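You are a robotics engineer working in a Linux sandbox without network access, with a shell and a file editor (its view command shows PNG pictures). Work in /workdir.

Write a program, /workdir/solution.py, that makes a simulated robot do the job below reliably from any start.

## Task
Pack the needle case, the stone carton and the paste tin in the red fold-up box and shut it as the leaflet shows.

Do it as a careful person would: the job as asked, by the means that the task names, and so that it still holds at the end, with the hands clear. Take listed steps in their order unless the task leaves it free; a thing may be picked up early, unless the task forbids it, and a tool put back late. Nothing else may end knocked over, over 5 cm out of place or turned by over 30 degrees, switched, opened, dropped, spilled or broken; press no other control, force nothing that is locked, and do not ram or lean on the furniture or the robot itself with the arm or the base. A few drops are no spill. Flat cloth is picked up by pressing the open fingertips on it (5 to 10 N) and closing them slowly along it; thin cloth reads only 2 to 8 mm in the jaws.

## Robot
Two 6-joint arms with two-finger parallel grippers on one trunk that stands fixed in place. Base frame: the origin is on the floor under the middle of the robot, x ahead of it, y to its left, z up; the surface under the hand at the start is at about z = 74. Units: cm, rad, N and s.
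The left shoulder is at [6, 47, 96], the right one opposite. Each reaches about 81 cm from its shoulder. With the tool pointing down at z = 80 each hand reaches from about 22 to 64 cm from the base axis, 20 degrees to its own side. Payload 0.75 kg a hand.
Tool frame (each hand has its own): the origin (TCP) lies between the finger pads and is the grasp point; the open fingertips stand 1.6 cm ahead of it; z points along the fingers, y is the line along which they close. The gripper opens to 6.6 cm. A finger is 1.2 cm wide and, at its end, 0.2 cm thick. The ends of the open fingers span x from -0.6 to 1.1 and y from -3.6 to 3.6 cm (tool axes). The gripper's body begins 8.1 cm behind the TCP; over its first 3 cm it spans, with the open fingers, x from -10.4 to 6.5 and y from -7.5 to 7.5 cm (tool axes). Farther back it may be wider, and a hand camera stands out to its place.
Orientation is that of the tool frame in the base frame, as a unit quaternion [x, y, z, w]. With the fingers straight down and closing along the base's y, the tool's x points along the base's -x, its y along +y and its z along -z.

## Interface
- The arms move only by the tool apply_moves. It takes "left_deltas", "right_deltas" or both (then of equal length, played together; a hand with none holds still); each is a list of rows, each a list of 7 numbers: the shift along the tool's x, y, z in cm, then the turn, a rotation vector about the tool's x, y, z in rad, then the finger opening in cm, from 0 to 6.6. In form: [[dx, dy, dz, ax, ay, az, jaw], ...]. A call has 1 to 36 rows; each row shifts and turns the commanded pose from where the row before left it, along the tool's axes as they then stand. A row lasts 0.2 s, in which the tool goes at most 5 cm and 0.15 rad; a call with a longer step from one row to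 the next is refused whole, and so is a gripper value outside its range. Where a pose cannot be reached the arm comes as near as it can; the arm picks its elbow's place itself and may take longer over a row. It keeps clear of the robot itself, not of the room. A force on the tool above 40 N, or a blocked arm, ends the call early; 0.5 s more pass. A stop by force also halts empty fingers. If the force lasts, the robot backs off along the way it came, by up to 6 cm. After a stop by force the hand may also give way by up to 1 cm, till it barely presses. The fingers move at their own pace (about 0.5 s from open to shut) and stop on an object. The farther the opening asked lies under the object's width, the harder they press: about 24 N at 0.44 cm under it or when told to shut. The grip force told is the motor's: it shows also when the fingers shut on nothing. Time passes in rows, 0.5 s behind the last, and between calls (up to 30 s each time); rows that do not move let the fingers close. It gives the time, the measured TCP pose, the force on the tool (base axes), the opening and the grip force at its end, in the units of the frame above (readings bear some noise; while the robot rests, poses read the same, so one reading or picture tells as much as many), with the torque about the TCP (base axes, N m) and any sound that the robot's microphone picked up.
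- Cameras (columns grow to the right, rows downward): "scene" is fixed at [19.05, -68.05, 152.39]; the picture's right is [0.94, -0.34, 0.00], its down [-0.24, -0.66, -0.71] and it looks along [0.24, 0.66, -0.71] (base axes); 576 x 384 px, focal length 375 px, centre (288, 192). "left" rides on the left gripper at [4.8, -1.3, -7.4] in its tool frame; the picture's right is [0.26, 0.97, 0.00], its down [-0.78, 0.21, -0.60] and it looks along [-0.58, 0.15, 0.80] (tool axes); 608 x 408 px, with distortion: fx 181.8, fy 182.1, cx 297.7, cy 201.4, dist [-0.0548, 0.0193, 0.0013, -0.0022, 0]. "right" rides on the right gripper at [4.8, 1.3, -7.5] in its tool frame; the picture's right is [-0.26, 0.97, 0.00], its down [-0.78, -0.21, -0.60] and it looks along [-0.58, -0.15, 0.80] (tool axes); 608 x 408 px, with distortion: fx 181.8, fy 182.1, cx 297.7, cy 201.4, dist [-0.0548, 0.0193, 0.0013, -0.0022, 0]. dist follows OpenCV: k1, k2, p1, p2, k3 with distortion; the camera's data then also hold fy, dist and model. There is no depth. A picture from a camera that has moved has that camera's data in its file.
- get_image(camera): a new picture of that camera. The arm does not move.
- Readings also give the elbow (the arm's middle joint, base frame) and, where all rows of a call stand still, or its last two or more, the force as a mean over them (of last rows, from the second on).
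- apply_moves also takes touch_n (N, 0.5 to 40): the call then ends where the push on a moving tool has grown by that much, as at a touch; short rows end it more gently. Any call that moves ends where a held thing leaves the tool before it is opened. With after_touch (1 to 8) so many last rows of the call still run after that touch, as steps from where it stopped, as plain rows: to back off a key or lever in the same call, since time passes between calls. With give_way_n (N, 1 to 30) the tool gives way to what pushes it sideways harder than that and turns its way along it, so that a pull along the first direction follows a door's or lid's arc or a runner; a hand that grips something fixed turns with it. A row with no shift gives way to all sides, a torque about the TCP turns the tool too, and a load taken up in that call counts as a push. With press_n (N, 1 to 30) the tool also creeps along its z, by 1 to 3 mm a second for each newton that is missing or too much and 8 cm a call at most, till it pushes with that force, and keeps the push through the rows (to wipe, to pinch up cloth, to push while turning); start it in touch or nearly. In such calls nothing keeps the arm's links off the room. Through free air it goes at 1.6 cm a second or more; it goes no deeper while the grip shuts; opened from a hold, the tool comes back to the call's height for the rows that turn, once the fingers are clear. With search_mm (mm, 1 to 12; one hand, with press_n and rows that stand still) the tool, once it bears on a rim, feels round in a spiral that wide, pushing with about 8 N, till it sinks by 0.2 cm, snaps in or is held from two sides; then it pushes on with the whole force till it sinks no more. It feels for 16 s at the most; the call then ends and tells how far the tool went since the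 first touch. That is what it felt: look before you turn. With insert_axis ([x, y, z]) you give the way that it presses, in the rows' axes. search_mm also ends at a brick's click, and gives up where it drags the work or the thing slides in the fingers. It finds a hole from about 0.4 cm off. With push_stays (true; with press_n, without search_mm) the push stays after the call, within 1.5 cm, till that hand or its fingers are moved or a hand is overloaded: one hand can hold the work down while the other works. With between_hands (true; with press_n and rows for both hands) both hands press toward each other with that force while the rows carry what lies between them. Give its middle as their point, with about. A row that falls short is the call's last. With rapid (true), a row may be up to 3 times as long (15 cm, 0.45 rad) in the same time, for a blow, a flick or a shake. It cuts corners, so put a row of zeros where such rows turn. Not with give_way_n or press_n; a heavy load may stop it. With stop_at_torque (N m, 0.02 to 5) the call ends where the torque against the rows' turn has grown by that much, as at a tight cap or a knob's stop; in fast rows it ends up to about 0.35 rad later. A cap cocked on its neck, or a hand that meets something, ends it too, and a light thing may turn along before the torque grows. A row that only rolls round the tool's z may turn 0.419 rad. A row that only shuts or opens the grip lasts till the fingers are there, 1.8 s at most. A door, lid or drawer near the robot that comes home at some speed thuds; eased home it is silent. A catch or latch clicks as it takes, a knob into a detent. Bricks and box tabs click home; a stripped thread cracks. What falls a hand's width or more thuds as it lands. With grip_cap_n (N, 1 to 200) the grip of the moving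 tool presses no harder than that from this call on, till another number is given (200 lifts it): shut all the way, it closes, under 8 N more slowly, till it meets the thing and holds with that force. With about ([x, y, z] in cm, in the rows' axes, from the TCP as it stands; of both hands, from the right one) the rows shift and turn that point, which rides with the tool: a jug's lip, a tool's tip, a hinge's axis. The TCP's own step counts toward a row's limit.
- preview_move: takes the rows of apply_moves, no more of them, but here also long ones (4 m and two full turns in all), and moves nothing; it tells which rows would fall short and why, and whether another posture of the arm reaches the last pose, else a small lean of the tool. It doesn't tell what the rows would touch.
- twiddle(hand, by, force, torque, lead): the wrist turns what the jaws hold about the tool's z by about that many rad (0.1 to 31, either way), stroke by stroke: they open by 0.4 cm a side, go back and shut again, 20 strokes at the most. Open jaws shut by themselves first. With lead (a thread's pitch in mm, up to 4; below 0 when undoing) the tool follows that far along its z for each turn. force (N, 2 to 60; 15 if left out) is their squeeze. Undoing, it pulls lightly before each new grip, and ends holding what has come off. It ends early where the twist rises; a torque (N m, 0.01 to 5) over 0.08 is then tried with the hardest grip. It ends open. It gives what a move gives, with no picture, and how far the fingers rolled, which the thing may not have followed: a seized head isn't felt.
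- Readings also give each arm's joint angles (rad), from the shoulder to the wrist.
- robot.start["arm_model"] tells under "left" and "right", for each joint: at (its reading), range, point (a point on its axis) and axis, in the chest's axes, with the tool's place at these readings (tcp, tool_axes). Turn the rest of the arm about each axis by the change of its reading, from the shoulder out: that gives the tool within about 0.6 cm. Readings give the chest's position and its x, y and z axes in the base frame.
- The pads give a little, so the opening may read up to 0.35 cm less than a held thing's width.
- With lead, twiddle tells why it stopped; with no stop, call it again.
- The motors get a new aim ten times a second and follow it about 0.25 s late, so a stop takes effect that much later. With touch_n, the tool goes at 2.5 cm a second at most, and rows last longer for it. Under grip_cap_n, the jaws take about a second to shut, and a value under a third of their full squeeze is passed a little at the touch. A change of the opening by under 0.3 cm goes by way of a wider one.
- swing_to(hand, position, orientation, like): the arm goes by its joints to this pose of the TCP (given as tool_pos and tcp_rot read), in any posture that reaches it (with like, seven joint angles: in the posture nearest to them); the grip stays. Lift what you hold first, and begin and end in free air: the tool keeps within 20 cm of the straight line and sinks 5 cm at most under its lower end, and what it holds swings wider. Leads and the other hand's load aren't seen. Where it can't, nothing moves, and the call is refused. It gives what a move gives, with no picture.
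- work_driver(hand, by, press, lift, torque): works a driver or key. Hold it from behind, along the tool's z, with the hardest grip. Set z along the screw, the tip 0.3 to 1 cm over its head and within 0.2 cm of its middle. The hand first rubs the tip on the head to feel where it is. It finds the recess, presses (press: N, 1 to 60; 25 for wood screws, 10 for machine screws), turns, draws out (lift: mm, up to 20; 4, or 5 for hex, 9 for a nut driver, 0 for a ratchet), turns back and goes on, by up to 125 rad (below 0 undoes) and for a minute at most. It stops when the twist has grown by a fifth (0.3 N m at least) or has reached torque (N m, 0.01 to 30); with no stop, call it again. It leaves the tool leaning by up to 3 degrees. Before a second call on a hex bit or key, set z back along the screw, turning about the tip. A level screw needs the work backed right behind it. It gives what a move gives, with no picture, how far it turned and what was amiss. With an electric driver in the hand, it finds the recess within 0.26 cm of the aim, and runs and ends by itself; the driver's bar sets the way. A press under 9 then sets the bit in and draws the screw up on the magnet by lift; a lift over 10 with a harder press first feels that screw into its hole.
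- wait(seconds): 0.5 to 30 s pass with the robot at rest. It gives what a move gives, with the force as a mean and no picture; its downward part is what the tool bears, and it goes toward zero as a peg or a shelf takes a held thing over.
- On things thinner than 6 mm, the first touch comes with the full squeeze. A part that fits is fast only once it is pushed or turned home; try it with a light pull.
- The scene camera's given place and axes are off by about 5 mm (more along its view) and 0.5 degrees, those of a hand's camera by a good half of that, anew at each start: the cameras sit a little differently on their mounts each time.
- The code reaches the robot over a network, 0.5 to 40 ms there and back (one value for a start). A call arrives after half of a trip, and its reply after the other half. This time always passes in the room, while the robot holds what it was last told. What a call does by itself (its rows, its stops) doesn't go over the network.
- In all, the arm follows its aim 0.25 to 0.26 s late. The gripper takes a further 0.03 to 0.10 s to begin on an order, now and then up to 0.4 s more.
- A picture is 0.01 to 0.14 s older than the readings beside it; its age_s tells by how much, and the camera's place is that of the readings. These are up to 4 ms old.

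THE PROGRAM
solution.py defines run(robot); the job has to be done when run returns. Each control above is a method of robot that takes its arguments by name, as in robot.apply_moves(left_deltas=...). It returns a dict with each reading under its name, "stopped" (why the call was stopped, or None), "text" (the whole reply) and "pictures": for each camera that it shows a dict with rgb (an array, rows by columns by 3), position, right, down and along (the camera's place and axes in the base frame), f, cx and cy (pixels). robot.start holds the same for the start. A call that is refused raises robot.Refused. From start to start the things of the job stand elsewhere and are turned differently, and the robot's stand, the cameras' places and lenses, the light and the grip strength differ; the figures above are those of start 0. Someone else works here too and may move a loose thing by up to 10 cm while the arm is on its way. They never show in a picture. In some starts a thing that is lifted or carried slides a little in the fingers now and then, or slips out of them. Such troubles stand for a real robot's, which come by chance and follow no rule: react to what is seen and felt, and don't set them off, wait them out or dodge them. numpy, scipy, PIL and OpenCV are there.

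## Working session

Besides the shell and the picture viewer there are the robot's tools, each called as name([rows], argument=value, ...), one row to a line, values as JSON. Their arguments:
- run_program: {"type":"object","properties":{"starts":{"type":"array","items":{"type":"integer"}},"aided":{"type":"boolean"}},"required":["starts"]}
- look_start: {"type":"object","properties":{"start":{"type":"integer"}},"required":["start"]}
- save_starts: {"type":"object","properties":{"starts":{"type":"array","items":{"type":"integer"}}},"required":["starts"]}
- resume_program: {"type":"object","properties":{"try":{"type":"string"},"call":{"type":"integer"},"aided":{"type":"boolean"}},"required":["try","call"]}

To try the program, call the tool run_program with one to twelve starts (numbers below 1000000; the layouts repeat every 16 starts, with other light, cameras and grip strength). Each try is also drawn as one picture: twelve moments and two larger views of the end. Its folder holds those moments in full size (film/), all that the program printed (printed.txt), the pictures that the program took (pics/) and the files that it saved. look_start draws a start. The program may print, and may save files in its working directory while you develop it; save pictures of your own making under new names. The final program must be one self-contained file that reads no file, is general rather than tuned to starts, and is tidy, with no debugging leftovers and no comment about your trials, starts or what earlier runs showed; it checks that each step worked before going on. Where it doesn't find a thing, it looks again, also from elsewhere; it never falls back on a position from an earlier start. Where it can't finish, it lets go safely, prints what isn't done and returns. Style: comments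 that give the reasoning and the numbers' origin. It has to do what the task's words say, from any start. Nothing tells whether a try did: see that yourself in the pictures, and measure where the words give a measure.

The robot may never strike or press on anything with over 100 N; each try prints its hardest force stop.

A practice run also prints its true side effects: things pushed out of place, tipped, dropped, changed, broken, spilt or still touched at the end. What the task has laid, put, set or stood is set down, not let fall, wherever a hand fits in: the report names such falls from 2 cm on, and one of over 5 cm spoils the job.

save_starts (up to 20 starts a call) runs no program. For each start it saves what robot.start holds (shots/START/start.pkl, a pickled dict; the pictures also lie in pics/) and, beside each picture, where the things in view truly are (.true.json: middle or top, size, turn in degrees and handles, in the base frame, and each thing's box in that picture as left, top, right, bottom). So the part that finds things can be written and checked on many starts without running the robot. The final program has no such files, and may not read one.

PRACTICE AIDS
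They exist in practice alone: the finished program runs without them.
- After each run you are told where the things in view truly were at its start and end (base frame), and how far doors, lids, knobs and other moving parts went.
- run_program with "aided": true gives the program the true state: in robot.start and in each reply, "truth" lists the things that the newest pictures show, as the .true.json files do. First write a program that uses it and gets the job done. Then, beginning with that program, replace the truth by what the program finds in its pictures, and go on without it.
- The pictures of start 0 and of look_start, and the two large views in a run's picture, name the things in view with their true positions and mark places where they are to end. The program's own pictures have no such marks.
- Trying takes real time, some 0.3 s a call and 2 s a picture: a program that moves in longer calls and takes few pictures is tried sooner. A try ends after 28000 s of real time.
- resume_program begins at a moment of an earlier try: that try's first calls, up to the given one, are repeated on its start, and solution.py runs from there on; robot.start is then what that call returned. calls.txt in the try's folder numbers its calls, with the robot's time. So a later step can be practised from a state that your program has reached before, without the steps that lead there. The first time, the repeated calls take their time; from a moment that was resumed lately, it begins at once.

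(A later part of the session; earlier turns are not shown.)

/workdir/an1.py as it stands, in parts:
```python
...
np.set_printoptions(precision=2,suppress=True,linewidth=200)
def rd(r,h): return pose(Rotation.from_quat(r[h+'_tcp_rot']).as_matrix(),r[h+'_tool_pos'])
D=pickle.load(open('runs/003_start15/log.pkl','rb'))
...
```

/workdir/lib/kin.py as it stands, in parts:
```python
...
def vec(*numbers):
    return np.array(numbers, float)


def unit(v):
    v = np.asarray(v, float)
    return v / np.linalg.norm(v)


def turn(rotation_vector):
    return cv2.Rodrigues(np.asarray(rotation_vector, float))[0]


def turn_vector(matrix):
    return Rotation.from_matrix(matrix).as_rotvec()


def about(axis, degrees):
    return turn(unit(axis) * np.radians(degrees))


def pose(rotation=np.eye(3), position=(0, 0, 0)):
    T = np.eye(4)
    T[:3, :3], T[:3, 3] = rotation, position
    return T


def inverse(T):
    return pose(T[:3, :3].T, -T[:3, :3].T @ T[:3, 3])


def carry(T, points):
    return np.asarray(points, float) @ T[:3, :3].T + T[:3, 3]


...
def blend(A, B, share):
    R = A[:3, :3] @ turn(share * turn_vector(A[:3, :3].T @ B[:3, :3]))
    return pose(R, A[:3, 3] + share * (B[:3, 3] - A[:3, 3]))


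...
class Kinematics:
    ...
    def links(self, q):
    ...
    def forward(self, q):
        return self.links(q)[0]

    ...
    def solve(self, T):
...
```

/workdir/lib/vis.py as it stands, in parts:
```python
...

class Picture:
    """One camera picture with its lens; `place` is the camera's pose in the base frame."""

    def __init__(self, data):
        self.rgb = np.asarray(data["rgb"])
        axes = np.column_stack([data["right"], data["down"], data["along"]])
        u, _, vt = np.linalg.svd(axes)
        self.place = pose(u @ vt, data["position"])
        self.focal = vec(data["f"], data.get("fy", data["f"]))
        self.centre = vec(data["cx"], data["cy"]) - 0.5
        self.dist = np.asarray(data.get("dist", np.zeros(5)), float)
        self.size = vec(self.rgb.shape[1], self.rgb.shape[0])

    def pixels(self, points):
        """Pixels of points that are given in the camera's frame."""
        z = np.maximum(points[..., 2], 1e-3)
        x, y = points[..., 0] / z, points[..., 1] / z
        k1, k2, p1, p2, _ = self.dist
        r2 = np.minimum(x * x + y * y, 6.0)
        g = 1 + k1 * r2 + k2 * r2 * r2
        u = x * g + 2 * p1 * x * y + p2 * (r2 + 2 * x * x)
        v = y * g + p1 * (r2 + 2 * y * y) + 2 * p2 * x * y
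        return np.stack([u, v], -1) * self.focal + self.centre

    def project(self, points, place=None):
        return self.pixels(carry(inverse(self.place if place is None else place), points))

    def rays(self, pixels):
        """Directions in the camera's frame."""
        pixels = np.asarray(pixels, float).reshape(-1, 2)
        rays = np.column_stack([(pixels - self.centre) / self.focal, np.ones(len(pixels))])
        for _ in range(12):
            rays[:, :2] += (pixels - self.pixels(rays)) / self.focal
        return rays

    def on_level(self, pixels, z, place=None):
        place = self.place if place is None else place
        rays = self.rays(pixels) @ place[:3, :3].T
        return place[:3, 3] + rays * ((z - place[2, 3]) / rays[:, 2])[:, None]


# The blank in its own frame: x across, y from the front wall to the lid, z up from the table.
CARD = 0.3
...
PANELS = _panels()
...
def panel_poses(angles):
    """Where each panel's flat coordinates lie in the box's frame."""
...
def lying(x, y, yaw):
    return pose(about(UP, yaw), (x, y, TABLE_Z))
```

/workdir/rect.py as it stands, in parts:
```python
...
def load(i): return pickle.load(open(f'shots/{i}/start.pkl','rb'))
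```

View /workdir/v/a.png

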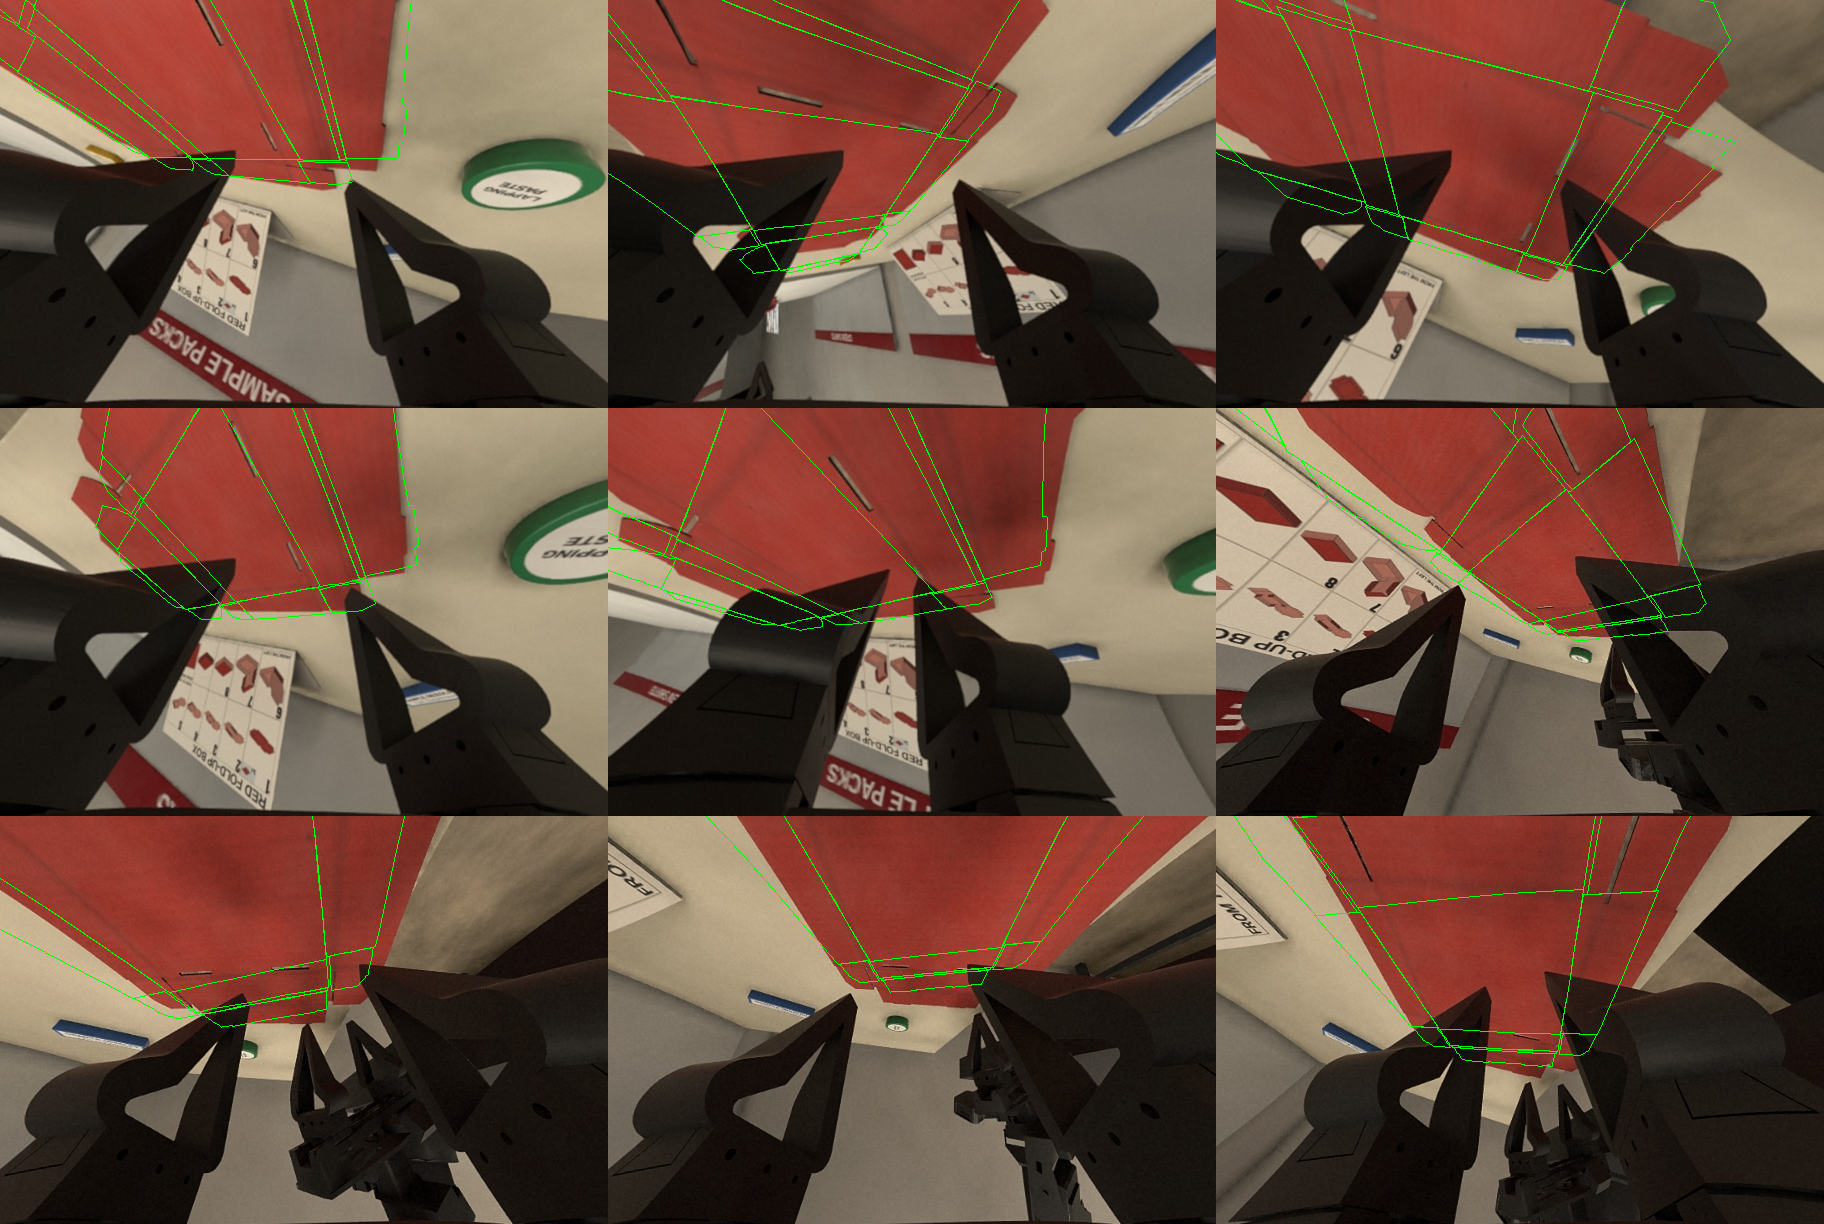

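```bash
cd /workdir/lib; python3 - <<'E'
s=open('vis.py').read()
a=s.index('class Picture'); b=s.index('# The blank in its own frame')
s=s[:a]+'''class Picture:
    """One picture, freed of lens distortion; `place` is the camera's pose in the base frame."""

    def __init__(self, data):
        axes = np.column_stack([data["right"], data["down"], data["along"]])
        u, _, vt = np.linalg.svd(axes)
        self.place = pose(u @ vt, data["position"])
        self.focal = vec(data["f"], data.get("fy", data["f"]))
        self.centre = vec(data["cx"], data["cy"]) - 0.5
        self.rgb = np.ascontiguousarray(data["rgb"])
        if "dist" in data:
            lens = np.array([[self.focal[0], 0, self.centre[0]], [0, self.focal[1], self.centre[1]], [0, 0, 1]])
            self.rgb = cv2.undistort(self.rgb, lens, np.asarray(data["dist"], float))
        self.size = vec(self.rgb.shape[1], self.rgb.shape[0])
        smooth = cv2.GaussianBlur(self.rgb.astype(np.float32), (0, 0), 0.6)
        r, g, b = cv2.split(smooth)
        white = np.percentile(g, 90)
        self.red = np.clip(((r - np.maximum(g, b)) / (r + 0.12 * white) - 0.16) / 0.18, 0, 1)
        self.light = np.clip((g / white - 0.22) / 0.15, 0, 1) * (1 - self.red)
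        self.green = g / white
        self.shade = np.log(r + 0.1 * white)

    def pixels(self, points):
        """Pixels of points that are given in the camera's frame."""
        return points[..., :2] / np.maximum(points[..., 2:], 1e-3) * self.focal + self.centre

    def project(self, points, place=None):
        return self.pixels(carry(inverse(self.place if place is None else place), points))

    def rays(self, pixels):
        """Directions in the camera's frame, one unit deep."""
        pixels = np.asarray(pixels, float).reshape(-1, 2)
        return np.column_stack([(pixels - self.centre) / self.focal, np.ones(len(pixels))])

    def on_level(self, pixels, z, place=None):
        place = self.place if place is None else place
        rays = self.rays(pixels) @ place[:3, :3].T
        return place[:3, 3] + rays * ((z - place[2, 3]) / rays[:, 2])[:, None]

    def inside(self, pixels, border=3):
        return np.all((pixels > border) & (pixels < self.size - 1 - border), axis=-1)


def sample(image, pixels):
    pixels = pixels.astype(np.float32)
    return cv2.remap(image, pixels[..., 0], pixels[..., 1], cv2.INTER_LINEAR)


'''+s[b:]
s+='''

NAMES = list(PANELS)
SLOTS = [np.array([(a, -8.12), (b, -8.12), (b, -7.76), (a, -7.76)])[::-1] for a, b in ((3.3, 6.9), (-6.9, -3.3))]
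GRID, CORNER = 0.02, vec(-15, -20)


def _flat_map():
    """The blank as a raster of panel numbers, for quick ray tests."""
    labels = np.full((int(55 / GRID), int(30 / GRID)), 255, np.uint8)
    shapes = [(i, PANELS[name][3]) for i, name in enumerate(NAMES)] + [(255, slot) for slot in SLOTS]
    for number, outline in shapes:
        cv2.fillPoly(labels, [np.round((outline - CORNER) / GRID).astype(np.int32)], number)
    return labels


def _rim_points(step=0.5):
    """Points along both faces' outlines: panel number, place, direction and outward normal."""
    rows = []
    shapes = [(i, PANELS[name][3]) for i, name in enumerate(NAMES)] + [(0, slot) for slot in SLOTS]
    for number, outline in shapes:
        for a, b in zip(outline, np.roll(outline, -1, 0)):
            n = int(np.ceil(np.linalg.norm(b - a) / step))
            t = unit(b - a)
            for share in (np.arange(n) + 0.5) / n:
                rows += [[number, *(a + share * (b - a)), z, *t, 0, t[1], -t[0], 0] for z in (0, CARD)]
    rows = np.array(rows)
    return rows[:, 0].astype(int), rows[:, 1:4], rows[:, 4:7], rows[:, 7:10]


FLAT_MAP = _flat_map()
RIM_PANEL, RIM_POINT, RIM_ALONG, RIM_OUT = _rim_points()


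def cast(frames, rays):
    """First panel on each ray and its depth; `frames` are the panels' poses in the camera's frame."""
    first, depth = np.full(len(rays), -1), np.full(len(rays), np.inf)
    for number, T in enumerate(frames):
        eye, d = -T[:3, 3] @ T[:3, :3], rays @ T[:3, :3]
        for z in (0.0, CARD / 2, CARD):
            t = (z - eye[2]) / np.where(np.abs(d[:, 2]) < 1e-9, 1e-9, d[:, 2])
            cell = np.clip((eye[:2] + t[:, None] * d[:, :2] - CORNER) / GRID + 0.5, 0,
                           vec(*FLAT_MAP.shape[::-1]) - 1).astype(int)
            hit = (FLAT_MAP[cell[:, 1], cell[:, 0]] == number) & (t > 0) & (t < depth)
            first[hit], depth[hit] = number, t[hit]
    return first, depth


def frames_of(box_in_camera, angles):
    poses = panel_poses(angles)
    return np.array([box_in_camera @ poses[name] for name in NAMES])


def placed(frames, panel, points):
    return np.einsum("nij,nj->ni", frames[panel, :3, :3], points) + frames[panel, :3, 3]


def visible_rim(picture, frames):
    """Rim points that make an edge in the picture, their outward normals, and which stand against no card."""
    P = placed(frames, RIM_PANEL, RIM_POINT)
    uv = picture.pixels(P)
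    keep = np.flatnonzero((P[:, 2] > 1.5) & picture.inside(uv))
    P, uv, panel = P[keep], uv[keep], RIM_PANEL[keep]
    along = picture.pixels(placed(frames, panel, RIM_POINT[keep] + 0.05 * RIM_ALONG[keep])) - uv
    length = np.linalg.norm(along, axis=1) + 1e-9
    normal = np.column_stack([along[:, 1], -along[:, 0]]) / length[:, None]
    # Outward is away from the middle of the card's thickness, a little way in from the rim.
    core = RIM_POINT[keep] * [1, 1, 0] + [0, 0, CARD / 2] - CARD / 2 * RIM_OUT[keep]
    core = picture.pixels(placed(frames, panel, core)) - uv
    normal *= -np.sign(np.sum(core * normal, axis=1))[:, None]
    _, own = cast(frames, picture.rays(uv - 0.3 * normal))
    beyond, depth = cast(frames, picture.rays(uv + 1.2 * normal))
    seen = np.abs(own - P[:, 2]) < 0.25 + 0.03 * P[:, 2]
    alone = beyond < 0
    facing = np.abs(np.sum(frames[panel, :3, 2] * frames[beyond, :3, 2], axis=1))
    against = ~alone & (beyond != panel) & (facing < 0.9) & (depth > P[:, 2] + 0.8)
    good = seen & (alone | against)
    # Far stretches of the rim crowd into few pixels and count for less.
    return keep[good], uv[good], normal[good], alone[good], np.minimum(1, 10 * length[good] / 4)


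def find_edges(picture, uv, normal, alone, reach):
    """How far along each normal the picture's edge lies, and how clear it is (0 to 1)."""
    steps = np.arange(-reach - 3, reach + 4, dtype=float)
    line = uv[:, None] + steps[None, :, None] * normal[:, None]
    red, light = sample(picture.red, line), sample(picture.light, line)
    green, shade = sample(picture.green, line), sample(picture.shade, line)
    n = len(steps)
    inner, middle, outer = slice(0, n - 4), slice(2, n - 2), slice(4, n)
    rise = (green[:, 3:n - 1] - green[:, 1:n - 3])
    free = np.maximum(rise, 0) * red[:, inner] * np.maximum(light[:, outer], light[:, 3:n - 1]) / 0.2
    step = np.abs(shade[:, 3:n - 1] - shade[:, 1:n - 3]) * red[:, inner] * red[:, middle] * red[:, outer] / 0.12
    strength = np.where(alone[:, None], free, step)
    peaks = (strength[:, 1:-1] >= strength[:, :-2]) & (strength[:, 1:-1] >= strength[:, 2:])
    offsets = steps[3:n - 3]
    score = np.minimum(strength[:, 1:-1], 1) * peaks * (1 - 0.5 * (offsets / (reach + 1)) ** 2)
    best = np.argmax(score, axis=1)
    rows = np.arange(len(uv))
    curve = np.where(alone[:, None], rise, step)
    a, b, c = (curve[rows, best + k] for k in range(3))
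    fine = np.clip(0.5 * (a - c) / np.minimum(a - 2 * b + c, -1e-6), -0.7, 0.7)
    clear = np.minimum(strength[rows, best + 1], 1) * peaks[rows, best]
    return offsets[best] + fine, np.where(clear > 0.3, clear, 0)


def fit_edges(pictures, frames_for, start, spread, reaches=(24, 16, 10, 6, 4, 3, 2), prior=None):
    """Fit the numbers x so that the box's rim, as frames_for(x) places it, lies on the pictures' edges."""
    x = np.array(start, float)
    spread = np.asarray(spread, float)
    prior = x.copy() if prior is None else np.asarray(prior, float)
    weight_of_prior = np.diag(spread ** -2.0) if spread.ndim == 1 else np.linalg.inv(spread)
    H, matched = weight_of_prior, 0.0
    for reach in reaches:
        now = frames_for(x)
        moved = [frames_for(x + 1e-3 * e) for e in np.eye(len(x))]
        J, miss, weight = [np.zeros((0, len(x)))], [np.zeros(0)], [np.zeros(0)]
        for k, picture in enumerate(pictures):
            index, uv, normal, alone, share = visible_rim(picture, now[k])
            if len(index) == 0:
                continue
            offset, clear = find_edges(picture, uv, normal, alone, reach)
            shifts = [picture.pixels(placed(m[k], RIM_PANEL[index], RIM_POINT[index])) - uv for m in moved]
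            J.append(np.einsum("pni,ni->np", np.array(shifts), normal) / 1e-3)
            miss.append(offset)
            weight.append(clear * share * np.where(alone, 1.0, 0.4))
        J, miss, weight = np.vstack(J), np.concatenate(miss), np.concatenate(weight)
        scale = max(0.7, reach / 3.5)
        change = np.zeros(len(x))
        for _ in range(5):
            rest = miss - J @ change
            # Neighbouring points err alike, so each counts as if it were 2.5 times less sure.
            w = weight / (1 + (rest / scale) ** 2) ** 1.5 / (2.5 * scale) ** 2
            H = J.T @ (w[:, None] * J) + weight_of_prior
            change = np.linalg.solve(H, J.T @ (w * miss) + weight_of_prior @ (prior - x))
        x += change
        matched = float(np.sum(weight * np.exp(-0.5 * (miss - J @ change) ** 2)))
    return x, np.linalg.inv(H), matched
'''
open('vis.py','w').write(s)
E
cat > dbg.py <<'E'
from vis import *
import pickle
np.set_printoptions(precision=2,suppress=True,linewidth=200)
def rd(r,h): return pose(Rotation.from_quat(r[h+'_tcp_rot']).as_matrix(),r[h+'_tool_pos'])
def overlay(p,frames,label='',sc=1):
    im=cv2.resize(p.rgb[:,:,::-1],None,fx=sc,fy=sc,interpolation=cv2.INTER_CUBIC)
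    idx,uv,n,alone,sh=visible_rim(p,frames)
    if len(idx):
        off,clear=find_edges(p,uv,n,alone,3)
        for q,a,o,c in zip(uv,alone,off,clear):
            col=((0,255,0) if a else (255,255,0)) if c>0 and abs(o)<1.2 else (255,0,255)
            cv2.circle(im,tuple(np.round(((q+.5)*sc-.5)*8).astype(int)),8,col,-1,cv2.LINE_AA,3)
    cv2.putText(im,label,(5,im.shape[0]-8),0,.55,(0,255,255),2)
    return im
def sheet(ims,cols,out='/workdir/v/a.png',sc=1):
    H=max(i.shape[0] for i in ims);W=max(i.shape[1] for i in ims)
    ims=[np.pad(i,((0,H-i.shape[0]),(0,W-i.shape[1]),(0,0))) for i in ims]
    while len(ims)%cols: ims.append(np.zeros_like(ims[0]))
    im=np.vstack([np.hstack(ims[i:i+cols]) for i in range(0,len(ims),cols)])
    cv2.imwrite(out,im if sc==1 else cv2.resize(im,None,fx=sc,fy=sc,interpolation=cv2.INTER_AREA))
E
cat > ../an2.py <<'E'
import sys, time; sys.path.insert(0,'/workdir/lib')
from dbg import *
D=pickle.load(open('runs/003_start15/log.pkl','rb'))
b=D['box'];B=lying(*b['centre'][:2],b['yaw'])
ims=[];out=[]
for i,e in enumerate(D['log']):
    if e['pic'] is None: continue
    t0=time.time()
    p=Picture(e['pic']); h=e['h']; M=rd(e['r'],h); C=inverse(M)@p.place
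    def true(x): return pose(turn(np.radians(x[3:]))@M[:3,:3],M[:3,3]+x[:3])
    def ff(x): return [frames_of(inverse(true(x)@C)@B,{})]
    best=None
    for x0 in [np.zeros(6)]+[np.r_[0,0,0,s*4*v] for v in np.eye(3) for s in (1,-1)]:
        r=fit_edges([p],ff,x0,[1,1,1,5,5,5],prior=np.zeros(6),reaches=(30,24,16,10,6,4,3,2))
        if best is None or r[2]>best[2]: best=r
    x,cov,m=best
    q=np.delete(e['r'][h+'_joint angles'],2)
    print(i,h[0],x,'sd',np.sqrt(np.diag(cov))[:3],int(m),'tool',M[:3,:3].T@x[3:],np.degrees(q).round())
    out.append(dict(h=h,q=q,x=x,cov=cov,m=m,i=i))
    ims.append(overlay(p,ff(x)[0],str(i)))
print(time.time()-t0)
pickle.dump(out,open('cal15.pkl','wb'))
sheet(ims[::6][:6],3)
E
cd ..; python3 an2.py
```

```text
2 l [-1.02  0.88 -0.13 -0.69  1.89  5.62] sd [0.25 0.07 0.24] 126 tool [-1.98  0.19 -5.63] [  27.    9.  140.  109.   11. -102.]
6 l [-0.01 -0.23  0.34 -1.29 -0.49  6.18] sd [0.16 0.06 0.05] 114 tool [-1.7  -1.68 -5.86] [ 44.  27.  98.  14.  49. -49.]
10 l [-1.09 -1.09  0.39 -4.94  0.64  4.35] sd [0.07 0.06 0.08] 167 tool [ 1.97  1.27 -6.18] [ 56.   7. 130. -44.  32. 115.]
13 l [-1.21 -1.09  0.27 -5.01  0.55  4.2 ] sd [0.08 0.06 0.09] 178 tool [ 2.09  1.14 -6.12] [ 60.  10. 126. -44.  34. 118.]
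14 l [-1.05 -0.7   0.31 -5.    1.61  3.53] sd [0.12 0.05 0.04] 122 tool [ 1.23 -2.29 -5.77] [ 42.  12. 133. -66.  11.  30.]
18 l [-0.34  0.2   0.35 -1.4   0.57  6.05] sd [0.05 0.04 0.06] 196 tool [-0.43 -2.29 -5.78] [ 39.   2. 140.  52.  15. -17.]
22 l [-0.87 -0.71  0.5  -5.15  0.9   3.96] sd [0.13 0.06 0.09] 168 tool [ 2.35  0.16 -6.12] [ 36.   4. 134. -40.  14.  78.]
25 l [-0.96 -0.73  0.43 -5.14  0.92  3.95] sd [0.11 0.05 0.07] 159 tool [ 2.41  0.25 -6.08] [ 36.   8. 132. -45.  12.  83.]
26 l [-0.47 -0.59  0.48 -2.18 -0.53  5.96] sd [0.04 0.04 0.05] 157 tool [ 1.88 -1.38 -5.93] [ 46.  19. 116.   7.  34.  48.]
30 l [-0.38 -0.48  0.39 -1.1  -0.53  6.31] sd [0.09 0.06 0.04] 185 tool [ 1.62 -1.78 -5.96] [43. 22. 98. 14. 52. 46.]
34 l [-0.36 -0.32  0.53 -1.86 -0.4   6.08] sd [0.09 0.05 0.05] 143 tool [ 1.39 -1.5  -6.03] [ 31.  19. 115.  14.  30.  39.]
37 l [-0.22 -0.27  0.47 -2.05 -0.24  5.86] sd [0.08 0.04 0.03] 148 tool [ 1.52 -1.24 -5.89] [ 31.  17. 119.  14.  28.  40.]
38 l [-0.23  0.47  0.15 -0.46  0.26  6.14] sd [0.11 0.03 0.06] 164 tool [-1.41 -1.88 -5.7 ] [ 21.  11. 125.  38.  35. -42.]
42 l [-0.53 -0.72  0.38 -3.18 -1.45  5.49] sd [0.12 0.06 0.07] 145 tool [ 1.98 -1.19 -6.09] [ 52.  21. 101. -14.  55.  57.]
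46 l [-1.55 -0.37 -0.17 -4.54  2.55  3.48] sd [0.19 0.06 0.06] 129 tool [ 2.02  1.34 -5.77] [  41.    9.  142. -106.   14.  133.]
49 l [-1.5  -0.16 -0.29 -4.13  2.98  3.53] sd [0.22 0.06 0.05] 117 tool [ 1.67  1.79 -5.69] [  41.   13.  142. -122.   16.  149.]
50 l [-1.08 -0.51  0.38 -4.6   2.05  3.74] sd [0.08 0.03 0.04] 131 tool [ 2.44 -0.97 -5.7 ] [ 39.  13. 136. -61.   3.  63.]
54 l [-0.57 -0.98 -0.11 -4.51  1.47  4.34] sd [0.1  0.03 0.06] 79 tool [ 0.2   2.54 -5.9 ] [ 52.  22. 132. -66.  20. 169.]
59 r [-0.11  0.91 -0.22 -4.29 -6.78  5.76] sd [0.12 0.07 0.05] 124 tool [ 2.1   5.05 -8.23] [ 53.  51.  49.   6.  59. -70.]
63 r [-0.75  0.66 -0.58 -3.84 -6.05  8.33] sd [0.05 0.06 0.05] 146 tool [  2.44  -1.12 -10.66] [52. 28. 96. 18. 30. 30.]
67 r [-0.31  1.41  0.77 -3.42 -5.94  8.03] sd [0.05 0.15 0.14] 155 tool [ 3.58 -2.5  -9.61] [ 70.  34.  86. -32.  45.  22.]
70 r [-0.29  1.56  0.75 -3.5  -5.66  8.17] sd [0.04 0.05 0.1 ] 174 tool [ 3.64 -2.3  -9.62] [ 69.  33.  89. -32.  43.  22.]
71 r [-0.25  1.5   0.58 -4.23 -5.97  7.96] sd [0.14 0.08 0.06] 133 tool [ 3.77  1.77 -9.98] [ 58.  35.  83. -25.  40. -41.]
75 r [-0.35  0.58 -0.36 -3.81 -6.45  6.63] sd [0.05 0.06 0.04] 131 tool [ 2.61 -4.67 -8.46] [58. 47. 58.  5. 58. 62.]
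79 r [-0.08  0.26 -0.64 -2.49 -7.15  5.33] sd [0.17 0.24 0.12] 100 tool [ 3.56  3.71 -7.7 ] [ 63.  61.  37.  16.  62. -44.]
82 r [-0.01  0.17 -0.63 -2.41 -7.11  4.64] sd [0.18 0.22 0.13] 99 tool [ 3.78  3.71 -7.06] [ 64.  66.  26.  15.  67. -43.]
83 r [ 0.01  0.59 -0.1  -3.18 -6.35  7.14] sd [0.1  0.27 0.07] 122 tool [ 3.47  3.26 -8.88] [ 62.  46.  65.   3.  52. -43.]
87 r [-0.35  0.7  -0.19 -4.19 -7.17  6.9 ] sd [0.29 0.23 0.31] 85 tool [ 5.13 -2.99 -9.02] [55. 51. 56. -3. 55. 21.]
91 r [-0.33  0.43 -0.97 -3.83 -6.83  5.64] sd [0.25 0.37 0.04] 94 tool [ 1.33  4.45 -8.46] [ 51.  52.  50.  27.  54. -65.]
94 r [-0.2   0.32 -1.   -3.68 -6.84  5.35] sd [0.25 0.46 0.06] 91 tool [ 1.6   4.38 -8.2 ] [ 51.  55.  43.  26.  58. -63.]
95 r [ 0.11  0.71  0.45 -3.5  -6.59  5.44] sd [0.24 0.29 0.11] 103 tool [ 5.28  1.65 -7.4 ] [ 65.  56.  40. -11.  67. -23.]
99 r [-0.26  1.83  0.63 -3.5  -5.41  8.88] sd [0.08 0.04 0.1 ] 129 tool [  4.35   0.38 -10.06] [ 65.  36.  92. -36.  39. -20.]
103 r [ 0.17  0.5   0.   -3.34 -6.17  6.89] sd [0.11 0.27 0.06] 105 tool [ 3.14  3.8  -8.51] [ 61.  47.  61.   2.  56. -50.]
106 r [ 0.16  0.77 -0.04 -3.53 -6.29  6.65] sd [0.1  0.14 0.06] 109 tool [ 3.39  4.22 -8.19] [ 60.  47.  60.   2.  59. -50.]
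107 r [-0.26  0.42  0.58 -3.47 -6.57  4.84] sd [0.13 0.08 0.06] 140 tool [ 3.53 -4.04 -7.06] [ 69.  65.  25. -18.  70.  41.]
110 r [-0.12 -0.15  1.01 -3.3  -5.46  7.34] sd [0.68 0.79 0.54] 66 tool [ 3.06 -0.63 -9.2 ] [ 70.  47.  70. -36.  40. -12.]
0.5157983303070068
```

View /workdir/v/a.png

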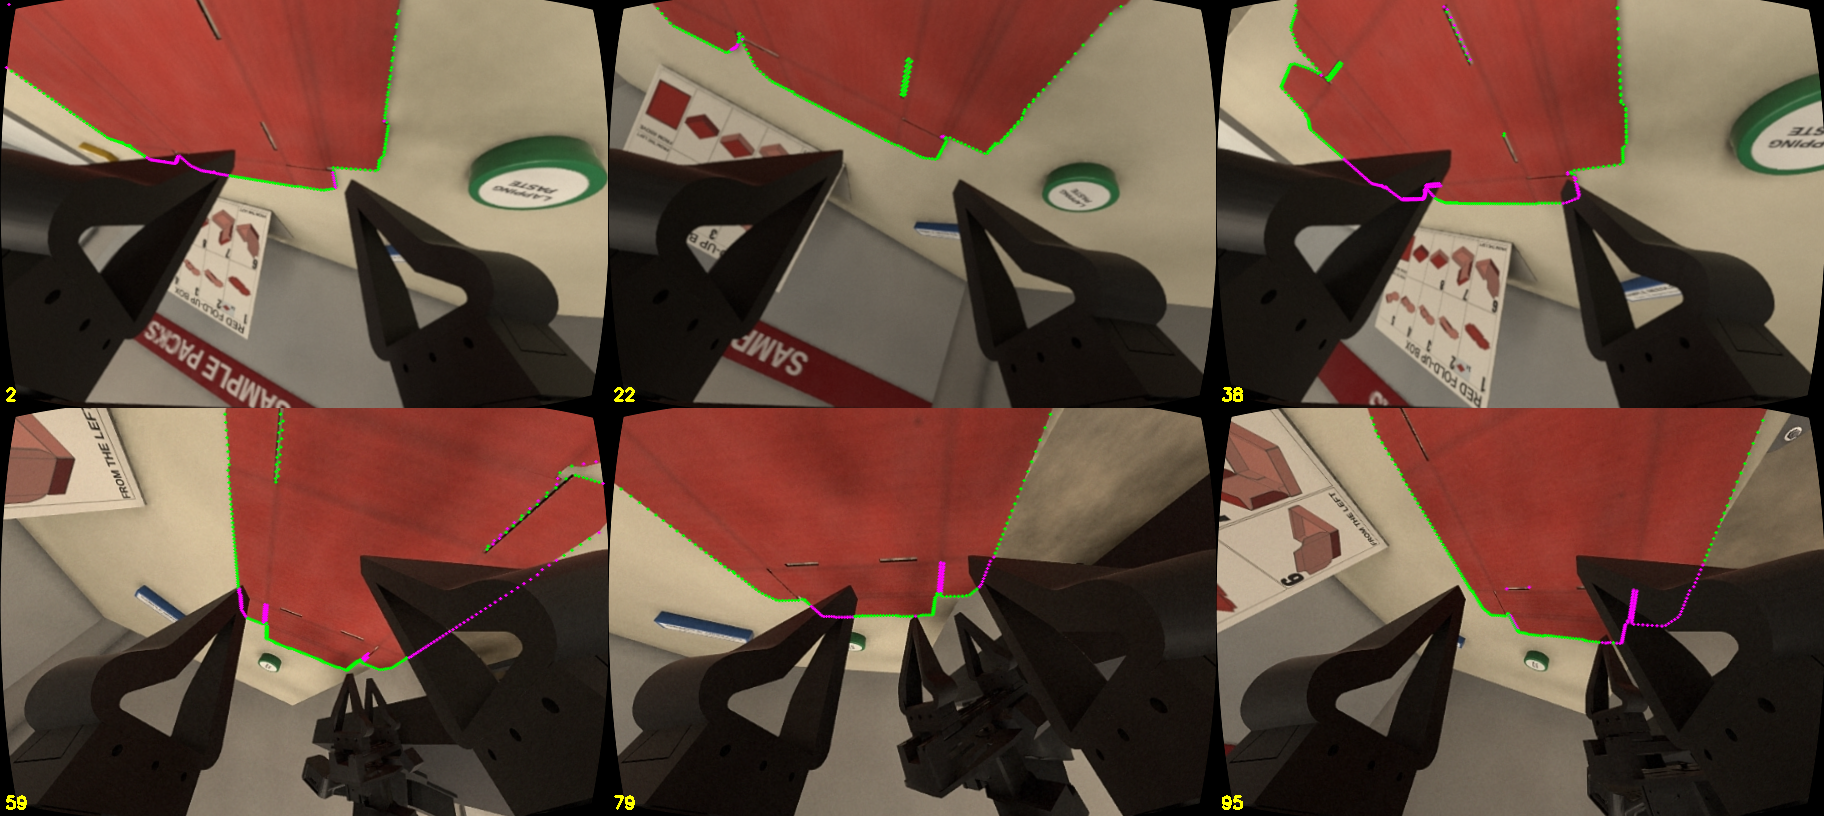

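```bash
cd /workdir; cat > an3.py <<'E'
import sys, time; sys.path.insert(0,'/workdir/lib')
from dbg import *
from scipy.optimize import least_squares
D=pickle.load(open('runs/003_start15/log.pkl','rb'))
out=pickle.load(open('cal15.pkl','rb'))
for h,side in (('left',1),('right',-1)):
    k=Kinematics(side); E=[o for o in out if o['h']==h and o['m']>80]
    for o in E:
        e=D['log'][o['i']]; o['M']=rd(e['r'],h); o['q']=k.solve(o['M']) ; 
        if abs(o['q'][3]-np.delete(e['r'][h+'_joint angles'],2)[3])>.5: print('flip')
    def res(p,mode,raw=False):
        R=[]
        for o in E:
            q=o['q']; T,ax,pt=k.links(q)
            dq=np.radians(p[:6]).copy()
            if mode>=2:
                # gravity torques: masses at elbow, wrist, tool
                ms=[(pt[2],1.0),(pt[3],0.9),(T[:3,3]-9*T[:3,2]-2*T[:3,0],0.7)]
                tau=np.array([sum(np.cross(c-pt[j],-UP*m*.0981)@ax[j] for c,m in ms[(0,0,1,2,2,2)[j]:]) for j in range(6)])
                dq+=np.radians(p[15:21]*tau)
            T=k.forward(q+dq)
            if mode>=1:
                T=pose(about(UP,p[14]),[38,12,74])@pose(np.eye(3),[p[12]-38,p[13]-12,-74])@T@pose(turn(np.radians(p[9:12])),p[6:9])
            x=np.r_[T[:3,3]-o['M'][:3,3],np.degrees(turn_vector(T[:3,:3]@o['M'][:3,:3].T))]
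            d=x-o['x']
            L=np.linalg.cholesky(np.linalg.inv(o['cov']+np.diag([.05]*3+[.15]*3)**2))
            R.append(d if raw else L.T@d)
        if raw: return np.array(R)
        return np.r_[np.concatenate(R),p/np.r_[[5]*6,[.25]*3,[.4]*3,.05,.05,.3,[1]*6]]
    for mode in (0,1,2):
        s=least_squares(res,np.zeros(21),args=(mode,),loss='soft_l1')
        print(h,mode,round(s.cost),'dq',s.x[:6],'cam',s.x[6:12],'box',s.x[12:15],'sag',s.x[15:],'\n     rms',res(s.x,mode,True).std(0))
E
python3 an3.py
```

```text
left 0 83 dq [ 0.82 -1.45  1.59 -0.17 -2.35  6.85] cam [0. 0. 0. 0. 0. 0.] box [0. 0. 0.] sag [0. 0. 0. 0. 0. 0.] 
     rms [0.15 0.26 0.09 0.11 0.29 0.17]
left 1 33 dq [ 0.68  0.07  0.   -0.28 -2.23  6.23] cam [ 0.33  0.24 -0.45  0.21 -0.21 -0.03] box [-0.25  0.07  0.5 ] sag [0. 0. 0. 0. 0. 0.] 
     rms [0.12 0.08 0.07 0.08 0.33 0.15]
left 2 31 dq [ 0.77 -0.51  0.41 -0.25 -2.26  6.13] cam [ 0.33  0.24 -0.41  0.22 -0.25 -0.03] box [-0.09  0.05  0.65] sag [ 0.    0.04 -0.03  0.53  0.15 -0.  ] 
     rms [0.12 0.09 0.07 0.07 0.31 0.13]
right 0 60 dq [ 2.2   0.77 -0.92 -6.97 -0.33 -2.64] cam [0. 0. 0. 0. 0. 0.] box [0. 0. 0.] sag [0. 0. 0. 0. 0. 0.] 
     rms [0.2  0.15 0.11 0.21 0.34 0.1 ]
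right 1 25 dq [ 2.3   0.82 -0.84 -6.77 -0.36 -2.94] cam [ 0.08 -0.25 -0.11  0.08  0.21 -0.02] box [ 0.02  0.15 -0.35] sag [0. 0. 0. 0. 0. 0.] 
     rms [0.1  0.14 0.07 0.17 0.39 0.12]
right 2 22 dq [ 2.33  1.6  -1.06 -6.83 -0.23 -2.85] cam [ 0.12 -0.26 -0.27  0.05  0.17 -0.02] box [ 0.02  0.11 -0.32] sag [ 0.   -0.03 -0.04 -0.34 -0.23  0.09] 
     rms [0.1  0.13 0.06 0.13 0.37 0.11]
```

```bash
cd /workdir; cat > an1.py <<'E'
import sys; sys.path.insert(0,'/workdir/lib')
from dbg import *
from scipy.optimize import least_squares
D=pickle.load(open('runs/003_start15/log.pkl','rb'))
K={'left':Kinematics(1),'right':Kinematics(-1)}
prev={};rows=[]
for i,e in enumerate(D['log']):
    h=e['h'];k=K[h];q=np.delete(e['r'][h+'_joint angles'],2);qc=k.solve(e['T'])
    if h=='left' and i>=50: continue
    if h in prev:
        T0,q0=prev[h]
        last=qc-k.solve(blend(T0,e['T'],0.8))
        T,ax,pt=k.links(q)
        re=np.hypot(*(pt[2]-pt[0])[:2]); rw=np.hypot(*(pt[3]-pt[0])[:2]); rt=np.hypot(*(T[:3,3]-pt[0])[:2])
        rows.append((h,np.degrees(qc-q),np.degrees(q-q0),np.degrees(last),re,rw,rt,np.degrees(q)))
    prev[h]=(e['T'],q)
for j in (1,2):
  for s in (1,-1):
    print('joint',j+1,s)
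    for r in sorted(rows,key=lambda r:r[5]):
        if r[2][j]*s>.6 and r[3][j]*s>0: print('  %s e=%.2f moved %.1f re %.0f rw %.0f rt %.0f'%(r[0][0],r[1][j],r[2][j],r[4],r[5],r[6]),end=';')
    print()
for j in (0,3,4,5):
  for h in K:
    for s in (1,-1):
        v=[r[1][j] for r in rows if r[0]==h and r[2][j]*s>.5 and r[3][j]*s>0]
        print(j+1,h,s,np.mean(v).round(2),np.std(v).round(2),len(v))
E
python3 an1.py
```

```text
joint 2 1
  l e=1.13 moved 0.9 re 11 rw 25 rt 36;  l e=1.01 moved 3.1 re 12 rw 25 rt 36;  l e=0.96 moved 16.8 re 11 rw 26 rt 37;  l e=0.67 moved 1.6 re 8 rw 28 rt 39;  l e=0.81 moved 1.9 re 12 rw 29 rt 39;  l e=0.63 moved 2.9 re 10 rw 29 rt 40;  l e=0.74 moved 1.1 re 10 rw 29 rt 40;  l e=0.79 moved 0.9 re 12 rw 30 rt 40;  l e=0.70 moved 1.5 re 10 rw 31 rt 38;  l e=0.57 moved 1.1 re 11 rw 32 rt 38;  l e=0.84 moved 0.6 re 12 rw 34 rt 39;  l e=0.89 moved 1.6 re 13 rw 34 rt 39;  l e=0.55 moved 10.8 re 15 rw 37 rt 40;  l e=0.60 moved 1.4 re 16 rw 37 rt 40;  l e=0.60 moved 7.6 re 16 rw 42 rt 43;  l e=0.40 moved 1.5 re 17 rw 42 rt 44;  l e=0.58 moved 1.3 re 18 rw 43 rt 44;  l e=0.50 moved 1.7 re 17 rw 43 rt 46;  l e=0.42 moved 18.1 re 19 rw 44 rt 46;  l e=0.42 moved 0.9 re 17 rw 44 rt 47;  r e=0.68 moved 5.3 re 22 rw 48 rt 55;  r e=0.43 moved 1.9 re 22 rw 48 rt 57;  r e=0.44 moved 15.4 re 26 rw 55 rt 60;  r e=0.23 moved 12.7 re 26 rw 55 rt 61;  r e=0.56 moved 6.0 re 27 rw 56 rt 62;  r e=0.47 moved 1.8 re 27 rw 56 rt 62;  r e=1.04 moved 59.4 re 27 rw 57 rt 64;  r e=0.78 moved 2.1 re 28 rw 58 rt 67;  r e=0.19 moved 0.9 re 28 rw 58 rt 64;  r e=0.31 moved 12.9 re 29 rw 59 rt 66;  r e=0.44 moved 1.6 re 29 rw 59 rt 66;  r e=0.05 moved 2.8 re 30 rw 60 rt 67;  r e=-0.30 moved 18.3 re 30 rw 60 rt 67;  r e=0.16 moved 1.0 re 30 rw 60 rt 67;
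joint 2 -1
  l e=-0.95 moved -14.7 re 11 rw 25 rt 36;  l e=-0.74 moved -10.5 re 7 rw 26 rt 35;  l e=-1.13 moved -18.6 re 10 rw 30 rt 37;  r e=-1.07 moved -54.0 re 2 rw 30 rt 30;  l e=-1.15 moved -6.0 re 12 rw 33 rt 38;  l e=-1.44 moved -1.0 re 15 rw 36 rt 41;  l e=-1.55 moved -4.2 re 16 rw 37 rt 42;  l e=-2.10 moved -0.7 re 18 rw 43 rt 45;  r e=-1.59 moved -3.8 re 21 rw 44 rt 51;  r e=-1.49 moved -23.8 re 19 rw 44 rt 53;  r e=-1.77 moved -13.7 re 22 rw 46 rt 53;  r e=-2.17 moved -0.8 re 26 rw 53 rt 62;  r e=-2.14 moved -16.0 re 26 rw 53 rt 62;  r e=-1.82 moved -1.0 re 25 rw 53 rt 59;  r e=-1.99 moved -20.0 re 26 rw 54 rt 59;  r e=-2.01 moved -2.3 re 27 rw 56 rt 61;  r e=-2.19 moved -2.1 re 27 rw 57 rt 62;  r e=-2.31 moved -1.9 re 28 rw 57 rt 63;  r e=-2.51 moved -1.3 re 29 rw 59 rt 65;  r e=-2.84 moved -1.4 re 30 rw 59 rt 66;
joint 3 1
  l e=0.44 moved 1.8 re 7 rw 24 rt 34;  l e=0.52 moved 0.8 re 7 rw 25 rt 35;  l e=0.88 moved 43.1 re 11 rw 25 rt 36;  l e=0.36 moved 0.6 re 10 rw 25 rt 36;  l e=0.35 moved 1.0 re 7 rw 25 rt 35;  l e=0.45 moved 0.8 re 11 rw 25 rt 36;  l e=0.29 moved 7.9 re 7 rw 26 rt 35;  l e=0.08 moved 25.0 re 11 rw 26 rt 37;  l e=0.72 moved 1.5 re 12 rw 28 rt 38;  l e=0.31 moved 7.1 re 12 rw 29 rt 39;  l e=0.64 moved 29.6 re 10 rw 30 rt 37;  r e=0.42 moved 48.8 re 2 rw 30 rt 30;  l e=0.33 moved 5.7 re 12 rw 33 rt 38;  l e=0.45 moved 0.9 re 15 rw 35 rt 41;  l e=0.56 moved 2.6 re 15 rw 36 rt 41;  l e=0.30 moved 21.2 re 16 rw 37 rt 42;  l e=0.67 moved 2.7 re 16 rw 41 rt 43;  l e=0.85 moved 0.7 re 18 rw 43 rt 45;  l e=0.74 moved 1.3 re 19 rw 43 rt 45;  l e=0.73 moved 1.2 re 19 rw 43 rt 45;  r e=1.05 moved 1.6 re 21 rw 43 rt 50;  r e=0.71 moved 5.6 re 21 rw 44 rt 51;  r e=0.35 moved 43.2 re 19 rw 44 rt 53;  r e=0.90 moved 37.2 re 22 rw 46 rt 53;  r e=0.80 moved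 1.9 re 21 rw 47 rt 53;  r e=0.37 moved 1.3 re 22 rw 47 rt 54;  r e=0.92 moved 3.0 re 22 rw 48 rt 56;  r e=1.00 moved 1.2 re 26 rw 53 rt 62;  r e=0.92 moved 33.7 re 26 rw 53 rt 62;  r e=0.70 moved 2.2 re 25 rw 53 rt 59;  r e=0.65 moved 38.7 re 26 rw 54 rt 59;  r e=0.84 moved 4.9 re 27 rw 56 rt 61;  r e=0.14 moved 1.0 re 27 rw 56 rt 63;  r e=0.81 moved 0.7 re 27 rw 56 rt 62;  r e=0.68 moved 1.4 re 27 rw 56 rt 63;  r e=0.95 moved 2.8 re 27 rw 57 rt 62;  r e=0.04 moved 1.4 re 27 rw 57 rt 64;  r e=1.21 moved 7.4 re 28 rw 57 rt 63;  r e=1.15 moved 2.5 re 29 rw 59 rt 65;  r e=1.79 moved 8.2 re 30 rw 59 rt 66;
joint 3 -1
  l e=-0.22 moved -0.8 re 12 rw 25 rt 36;  l e=-0.02 moved -9.7 re 8 rw 28 rt 39;  l e=-0.15 moved -1.3 re 10 rw 29 rt 40;  l e=0.10 moved -1.9 re 12 rw 29 rt 39;  l e=-0.08 moved -1.2 re 12 rw 30 rt 40;  l e=-0.24 moved -1.1 re 10 rw 30 rt 37;  l e=-0.27 moved -1.6 re 10 rw 31 rt 38;  l e=-0.22 moved -1.4 re 11 rw 32 rt 38;  l e=-0.67 moved -1.4 re 12 rw 33 rt 39;  l e=-0.62 moved -1.1 re 12 rw 34 rt 39;  l e=-0.15 moved -15.7 re 15 rw 37 rt 40;  l e=-0.09 moved -1.0 re 16 rw 37 rt 41;  l e=-0.33 moved -21.5 re 16 rw 42 rt 43;  l e=-0.17 moved -2.9 re 17 rw 42 rt 44;  l e=-0.15 moved -1.3 re 18 rw 43 rt 44;  l e=-0.28 moved -17.9 re 17 rw 43 rt 46;  l e=-0.05 moved -1.2 re 17 rw 43 rt 46;  l e=-0.07 moved -44.4 re 19 rw 44 rt 46;  r e=-0.19 moved -1.3 re 21 rw 44 rt 51;  l e=-0.05 moved -2.2 re 17 rw 44 rt 47;  r e=-0.21 moved -9.8 re 22 rw 48 rt 55;  r e=-0.51 moved -1.0 re 22 rw 48 rt 56;  r e=-0.01 moved -5.8 re 22 rw 48 rt 57;  r e=0.06 moved -1.5 re 26 rw 53 rt 62;  r e=-0.22 moved -2.6 re 26 rw 53 rt 63;  r e=0.06 moved -36.9 re 26 rw 55 rt 60;  r e=0.14 moved -1.7 re 26 rw 55 rt 60;  r e=0.30 moved -26.9 re 26 rw 55 rt 61;  r e=-0.05 moved -1.1 re 26 rw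 55 rt 61;  r e=-0.37 moved -10.8 re 27 rw 56 rt 62;  r e=-0.37 moved -4.4 re 27 rw 56 rt 62;  r e=-0.60 moved -2.8 re 27 rw 57 rt 66;  r e=-1.41 moved -66.7 re 27 rw 57 rt 64;  r e=-0.22 moved -3.4 re 27 rw 57 rt 66;  r e=-0.88 moved -2.7 re 28 rw 58 rt 67;  r e=0.30 moved -3.3 re 28 rw 58 rt 64;  r e=0.25 moved -19.9 re 29 rw 59 rt 66;  r e=-0.24 moved -4.7 re 29 rw 59 rt 66;  r e=0.59 moved -3.6 re 30 rw 60 rt 67;  r e=1.18 moved -34.4 re 30 rw 60 rt 67;  r e=0.27 moved -2.7 re 30 rw 60 rt 67;
1 left 1 0.07 0.11 12
1 left -1 -0.21 0.26 12
1 right 1 0.23 0.07 11
1 right -1 0.01 0.13 16
4 left 1 -0.12 0.78 15
4 left -1 -0.52 1.19 16
4 right 1 -0.19 0.41 14
4 right -1 -0.32 0.25 16
5 left 1 0.01 0.27 18
5 left -1 -0.26 0.27 12
5 right 1 -0.24 0.2 22
5 right -1 -0.58 0.19 22
6 left 1 0.9 1.06 17
6 left -1 -0.15 0.9 16
6 right 1 0.43 0.29 20
6 right -1 -0.01 0.32 17
```

```bash
cd /workdir; cat > an4.py <<'E'
import sys; sys.path.insert(0,'/workdir/lib')
from dbg import *
ims=[]
for i in (3,6,9):
  for h in ('left','right'):
    s=pickle.load(open(f'shots/{i}/start.pkl','rb')); p=Picture(s['pictures'][h]); M=rd(s,h); C=inverse(M)@p.place
    if i==3: print(C)
    im=(255*(p.rgb[:,:,::-1]/255.)**.5).astype(np.uint8)
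    x0,y0=(180 if h=='left' else 190),120
    im=cv2.resize(im[y0:y0+110,x0:x0+230],None,fx=4,fy=4,interpolation=cv2.INTER_CUBIC)
    for P in [(x,y,1.6) for x in (-.6,.6) for y in (-3.3,3.3,-3.5,3.5)]:
        q=p.project(np.array(P),C); cv2.circle(im,tuple(((q-[x0,y0]+.5)*4).astype(int)),2,(0,255,0),-1)
    ims.append(im)
sheet(ims,2)
E
python3 an4.py
```

```text
[[ 0.26 -0.78 -0.58  4.9 ]
 [ 0.97  0.21  0.15 -1.21]
 [ 0.   -0.6   0.8  -7.42]
 [ 0.    0.    0.    1.  ]]
[[-0.25 -0.78 -0.58  4.81]
 [ 0.97 -0.2  -0.15  1.4 ]
 [-0.   -0.6   0.8  -7.46]
 [ 0.    0.    0.    1.  ]]
```

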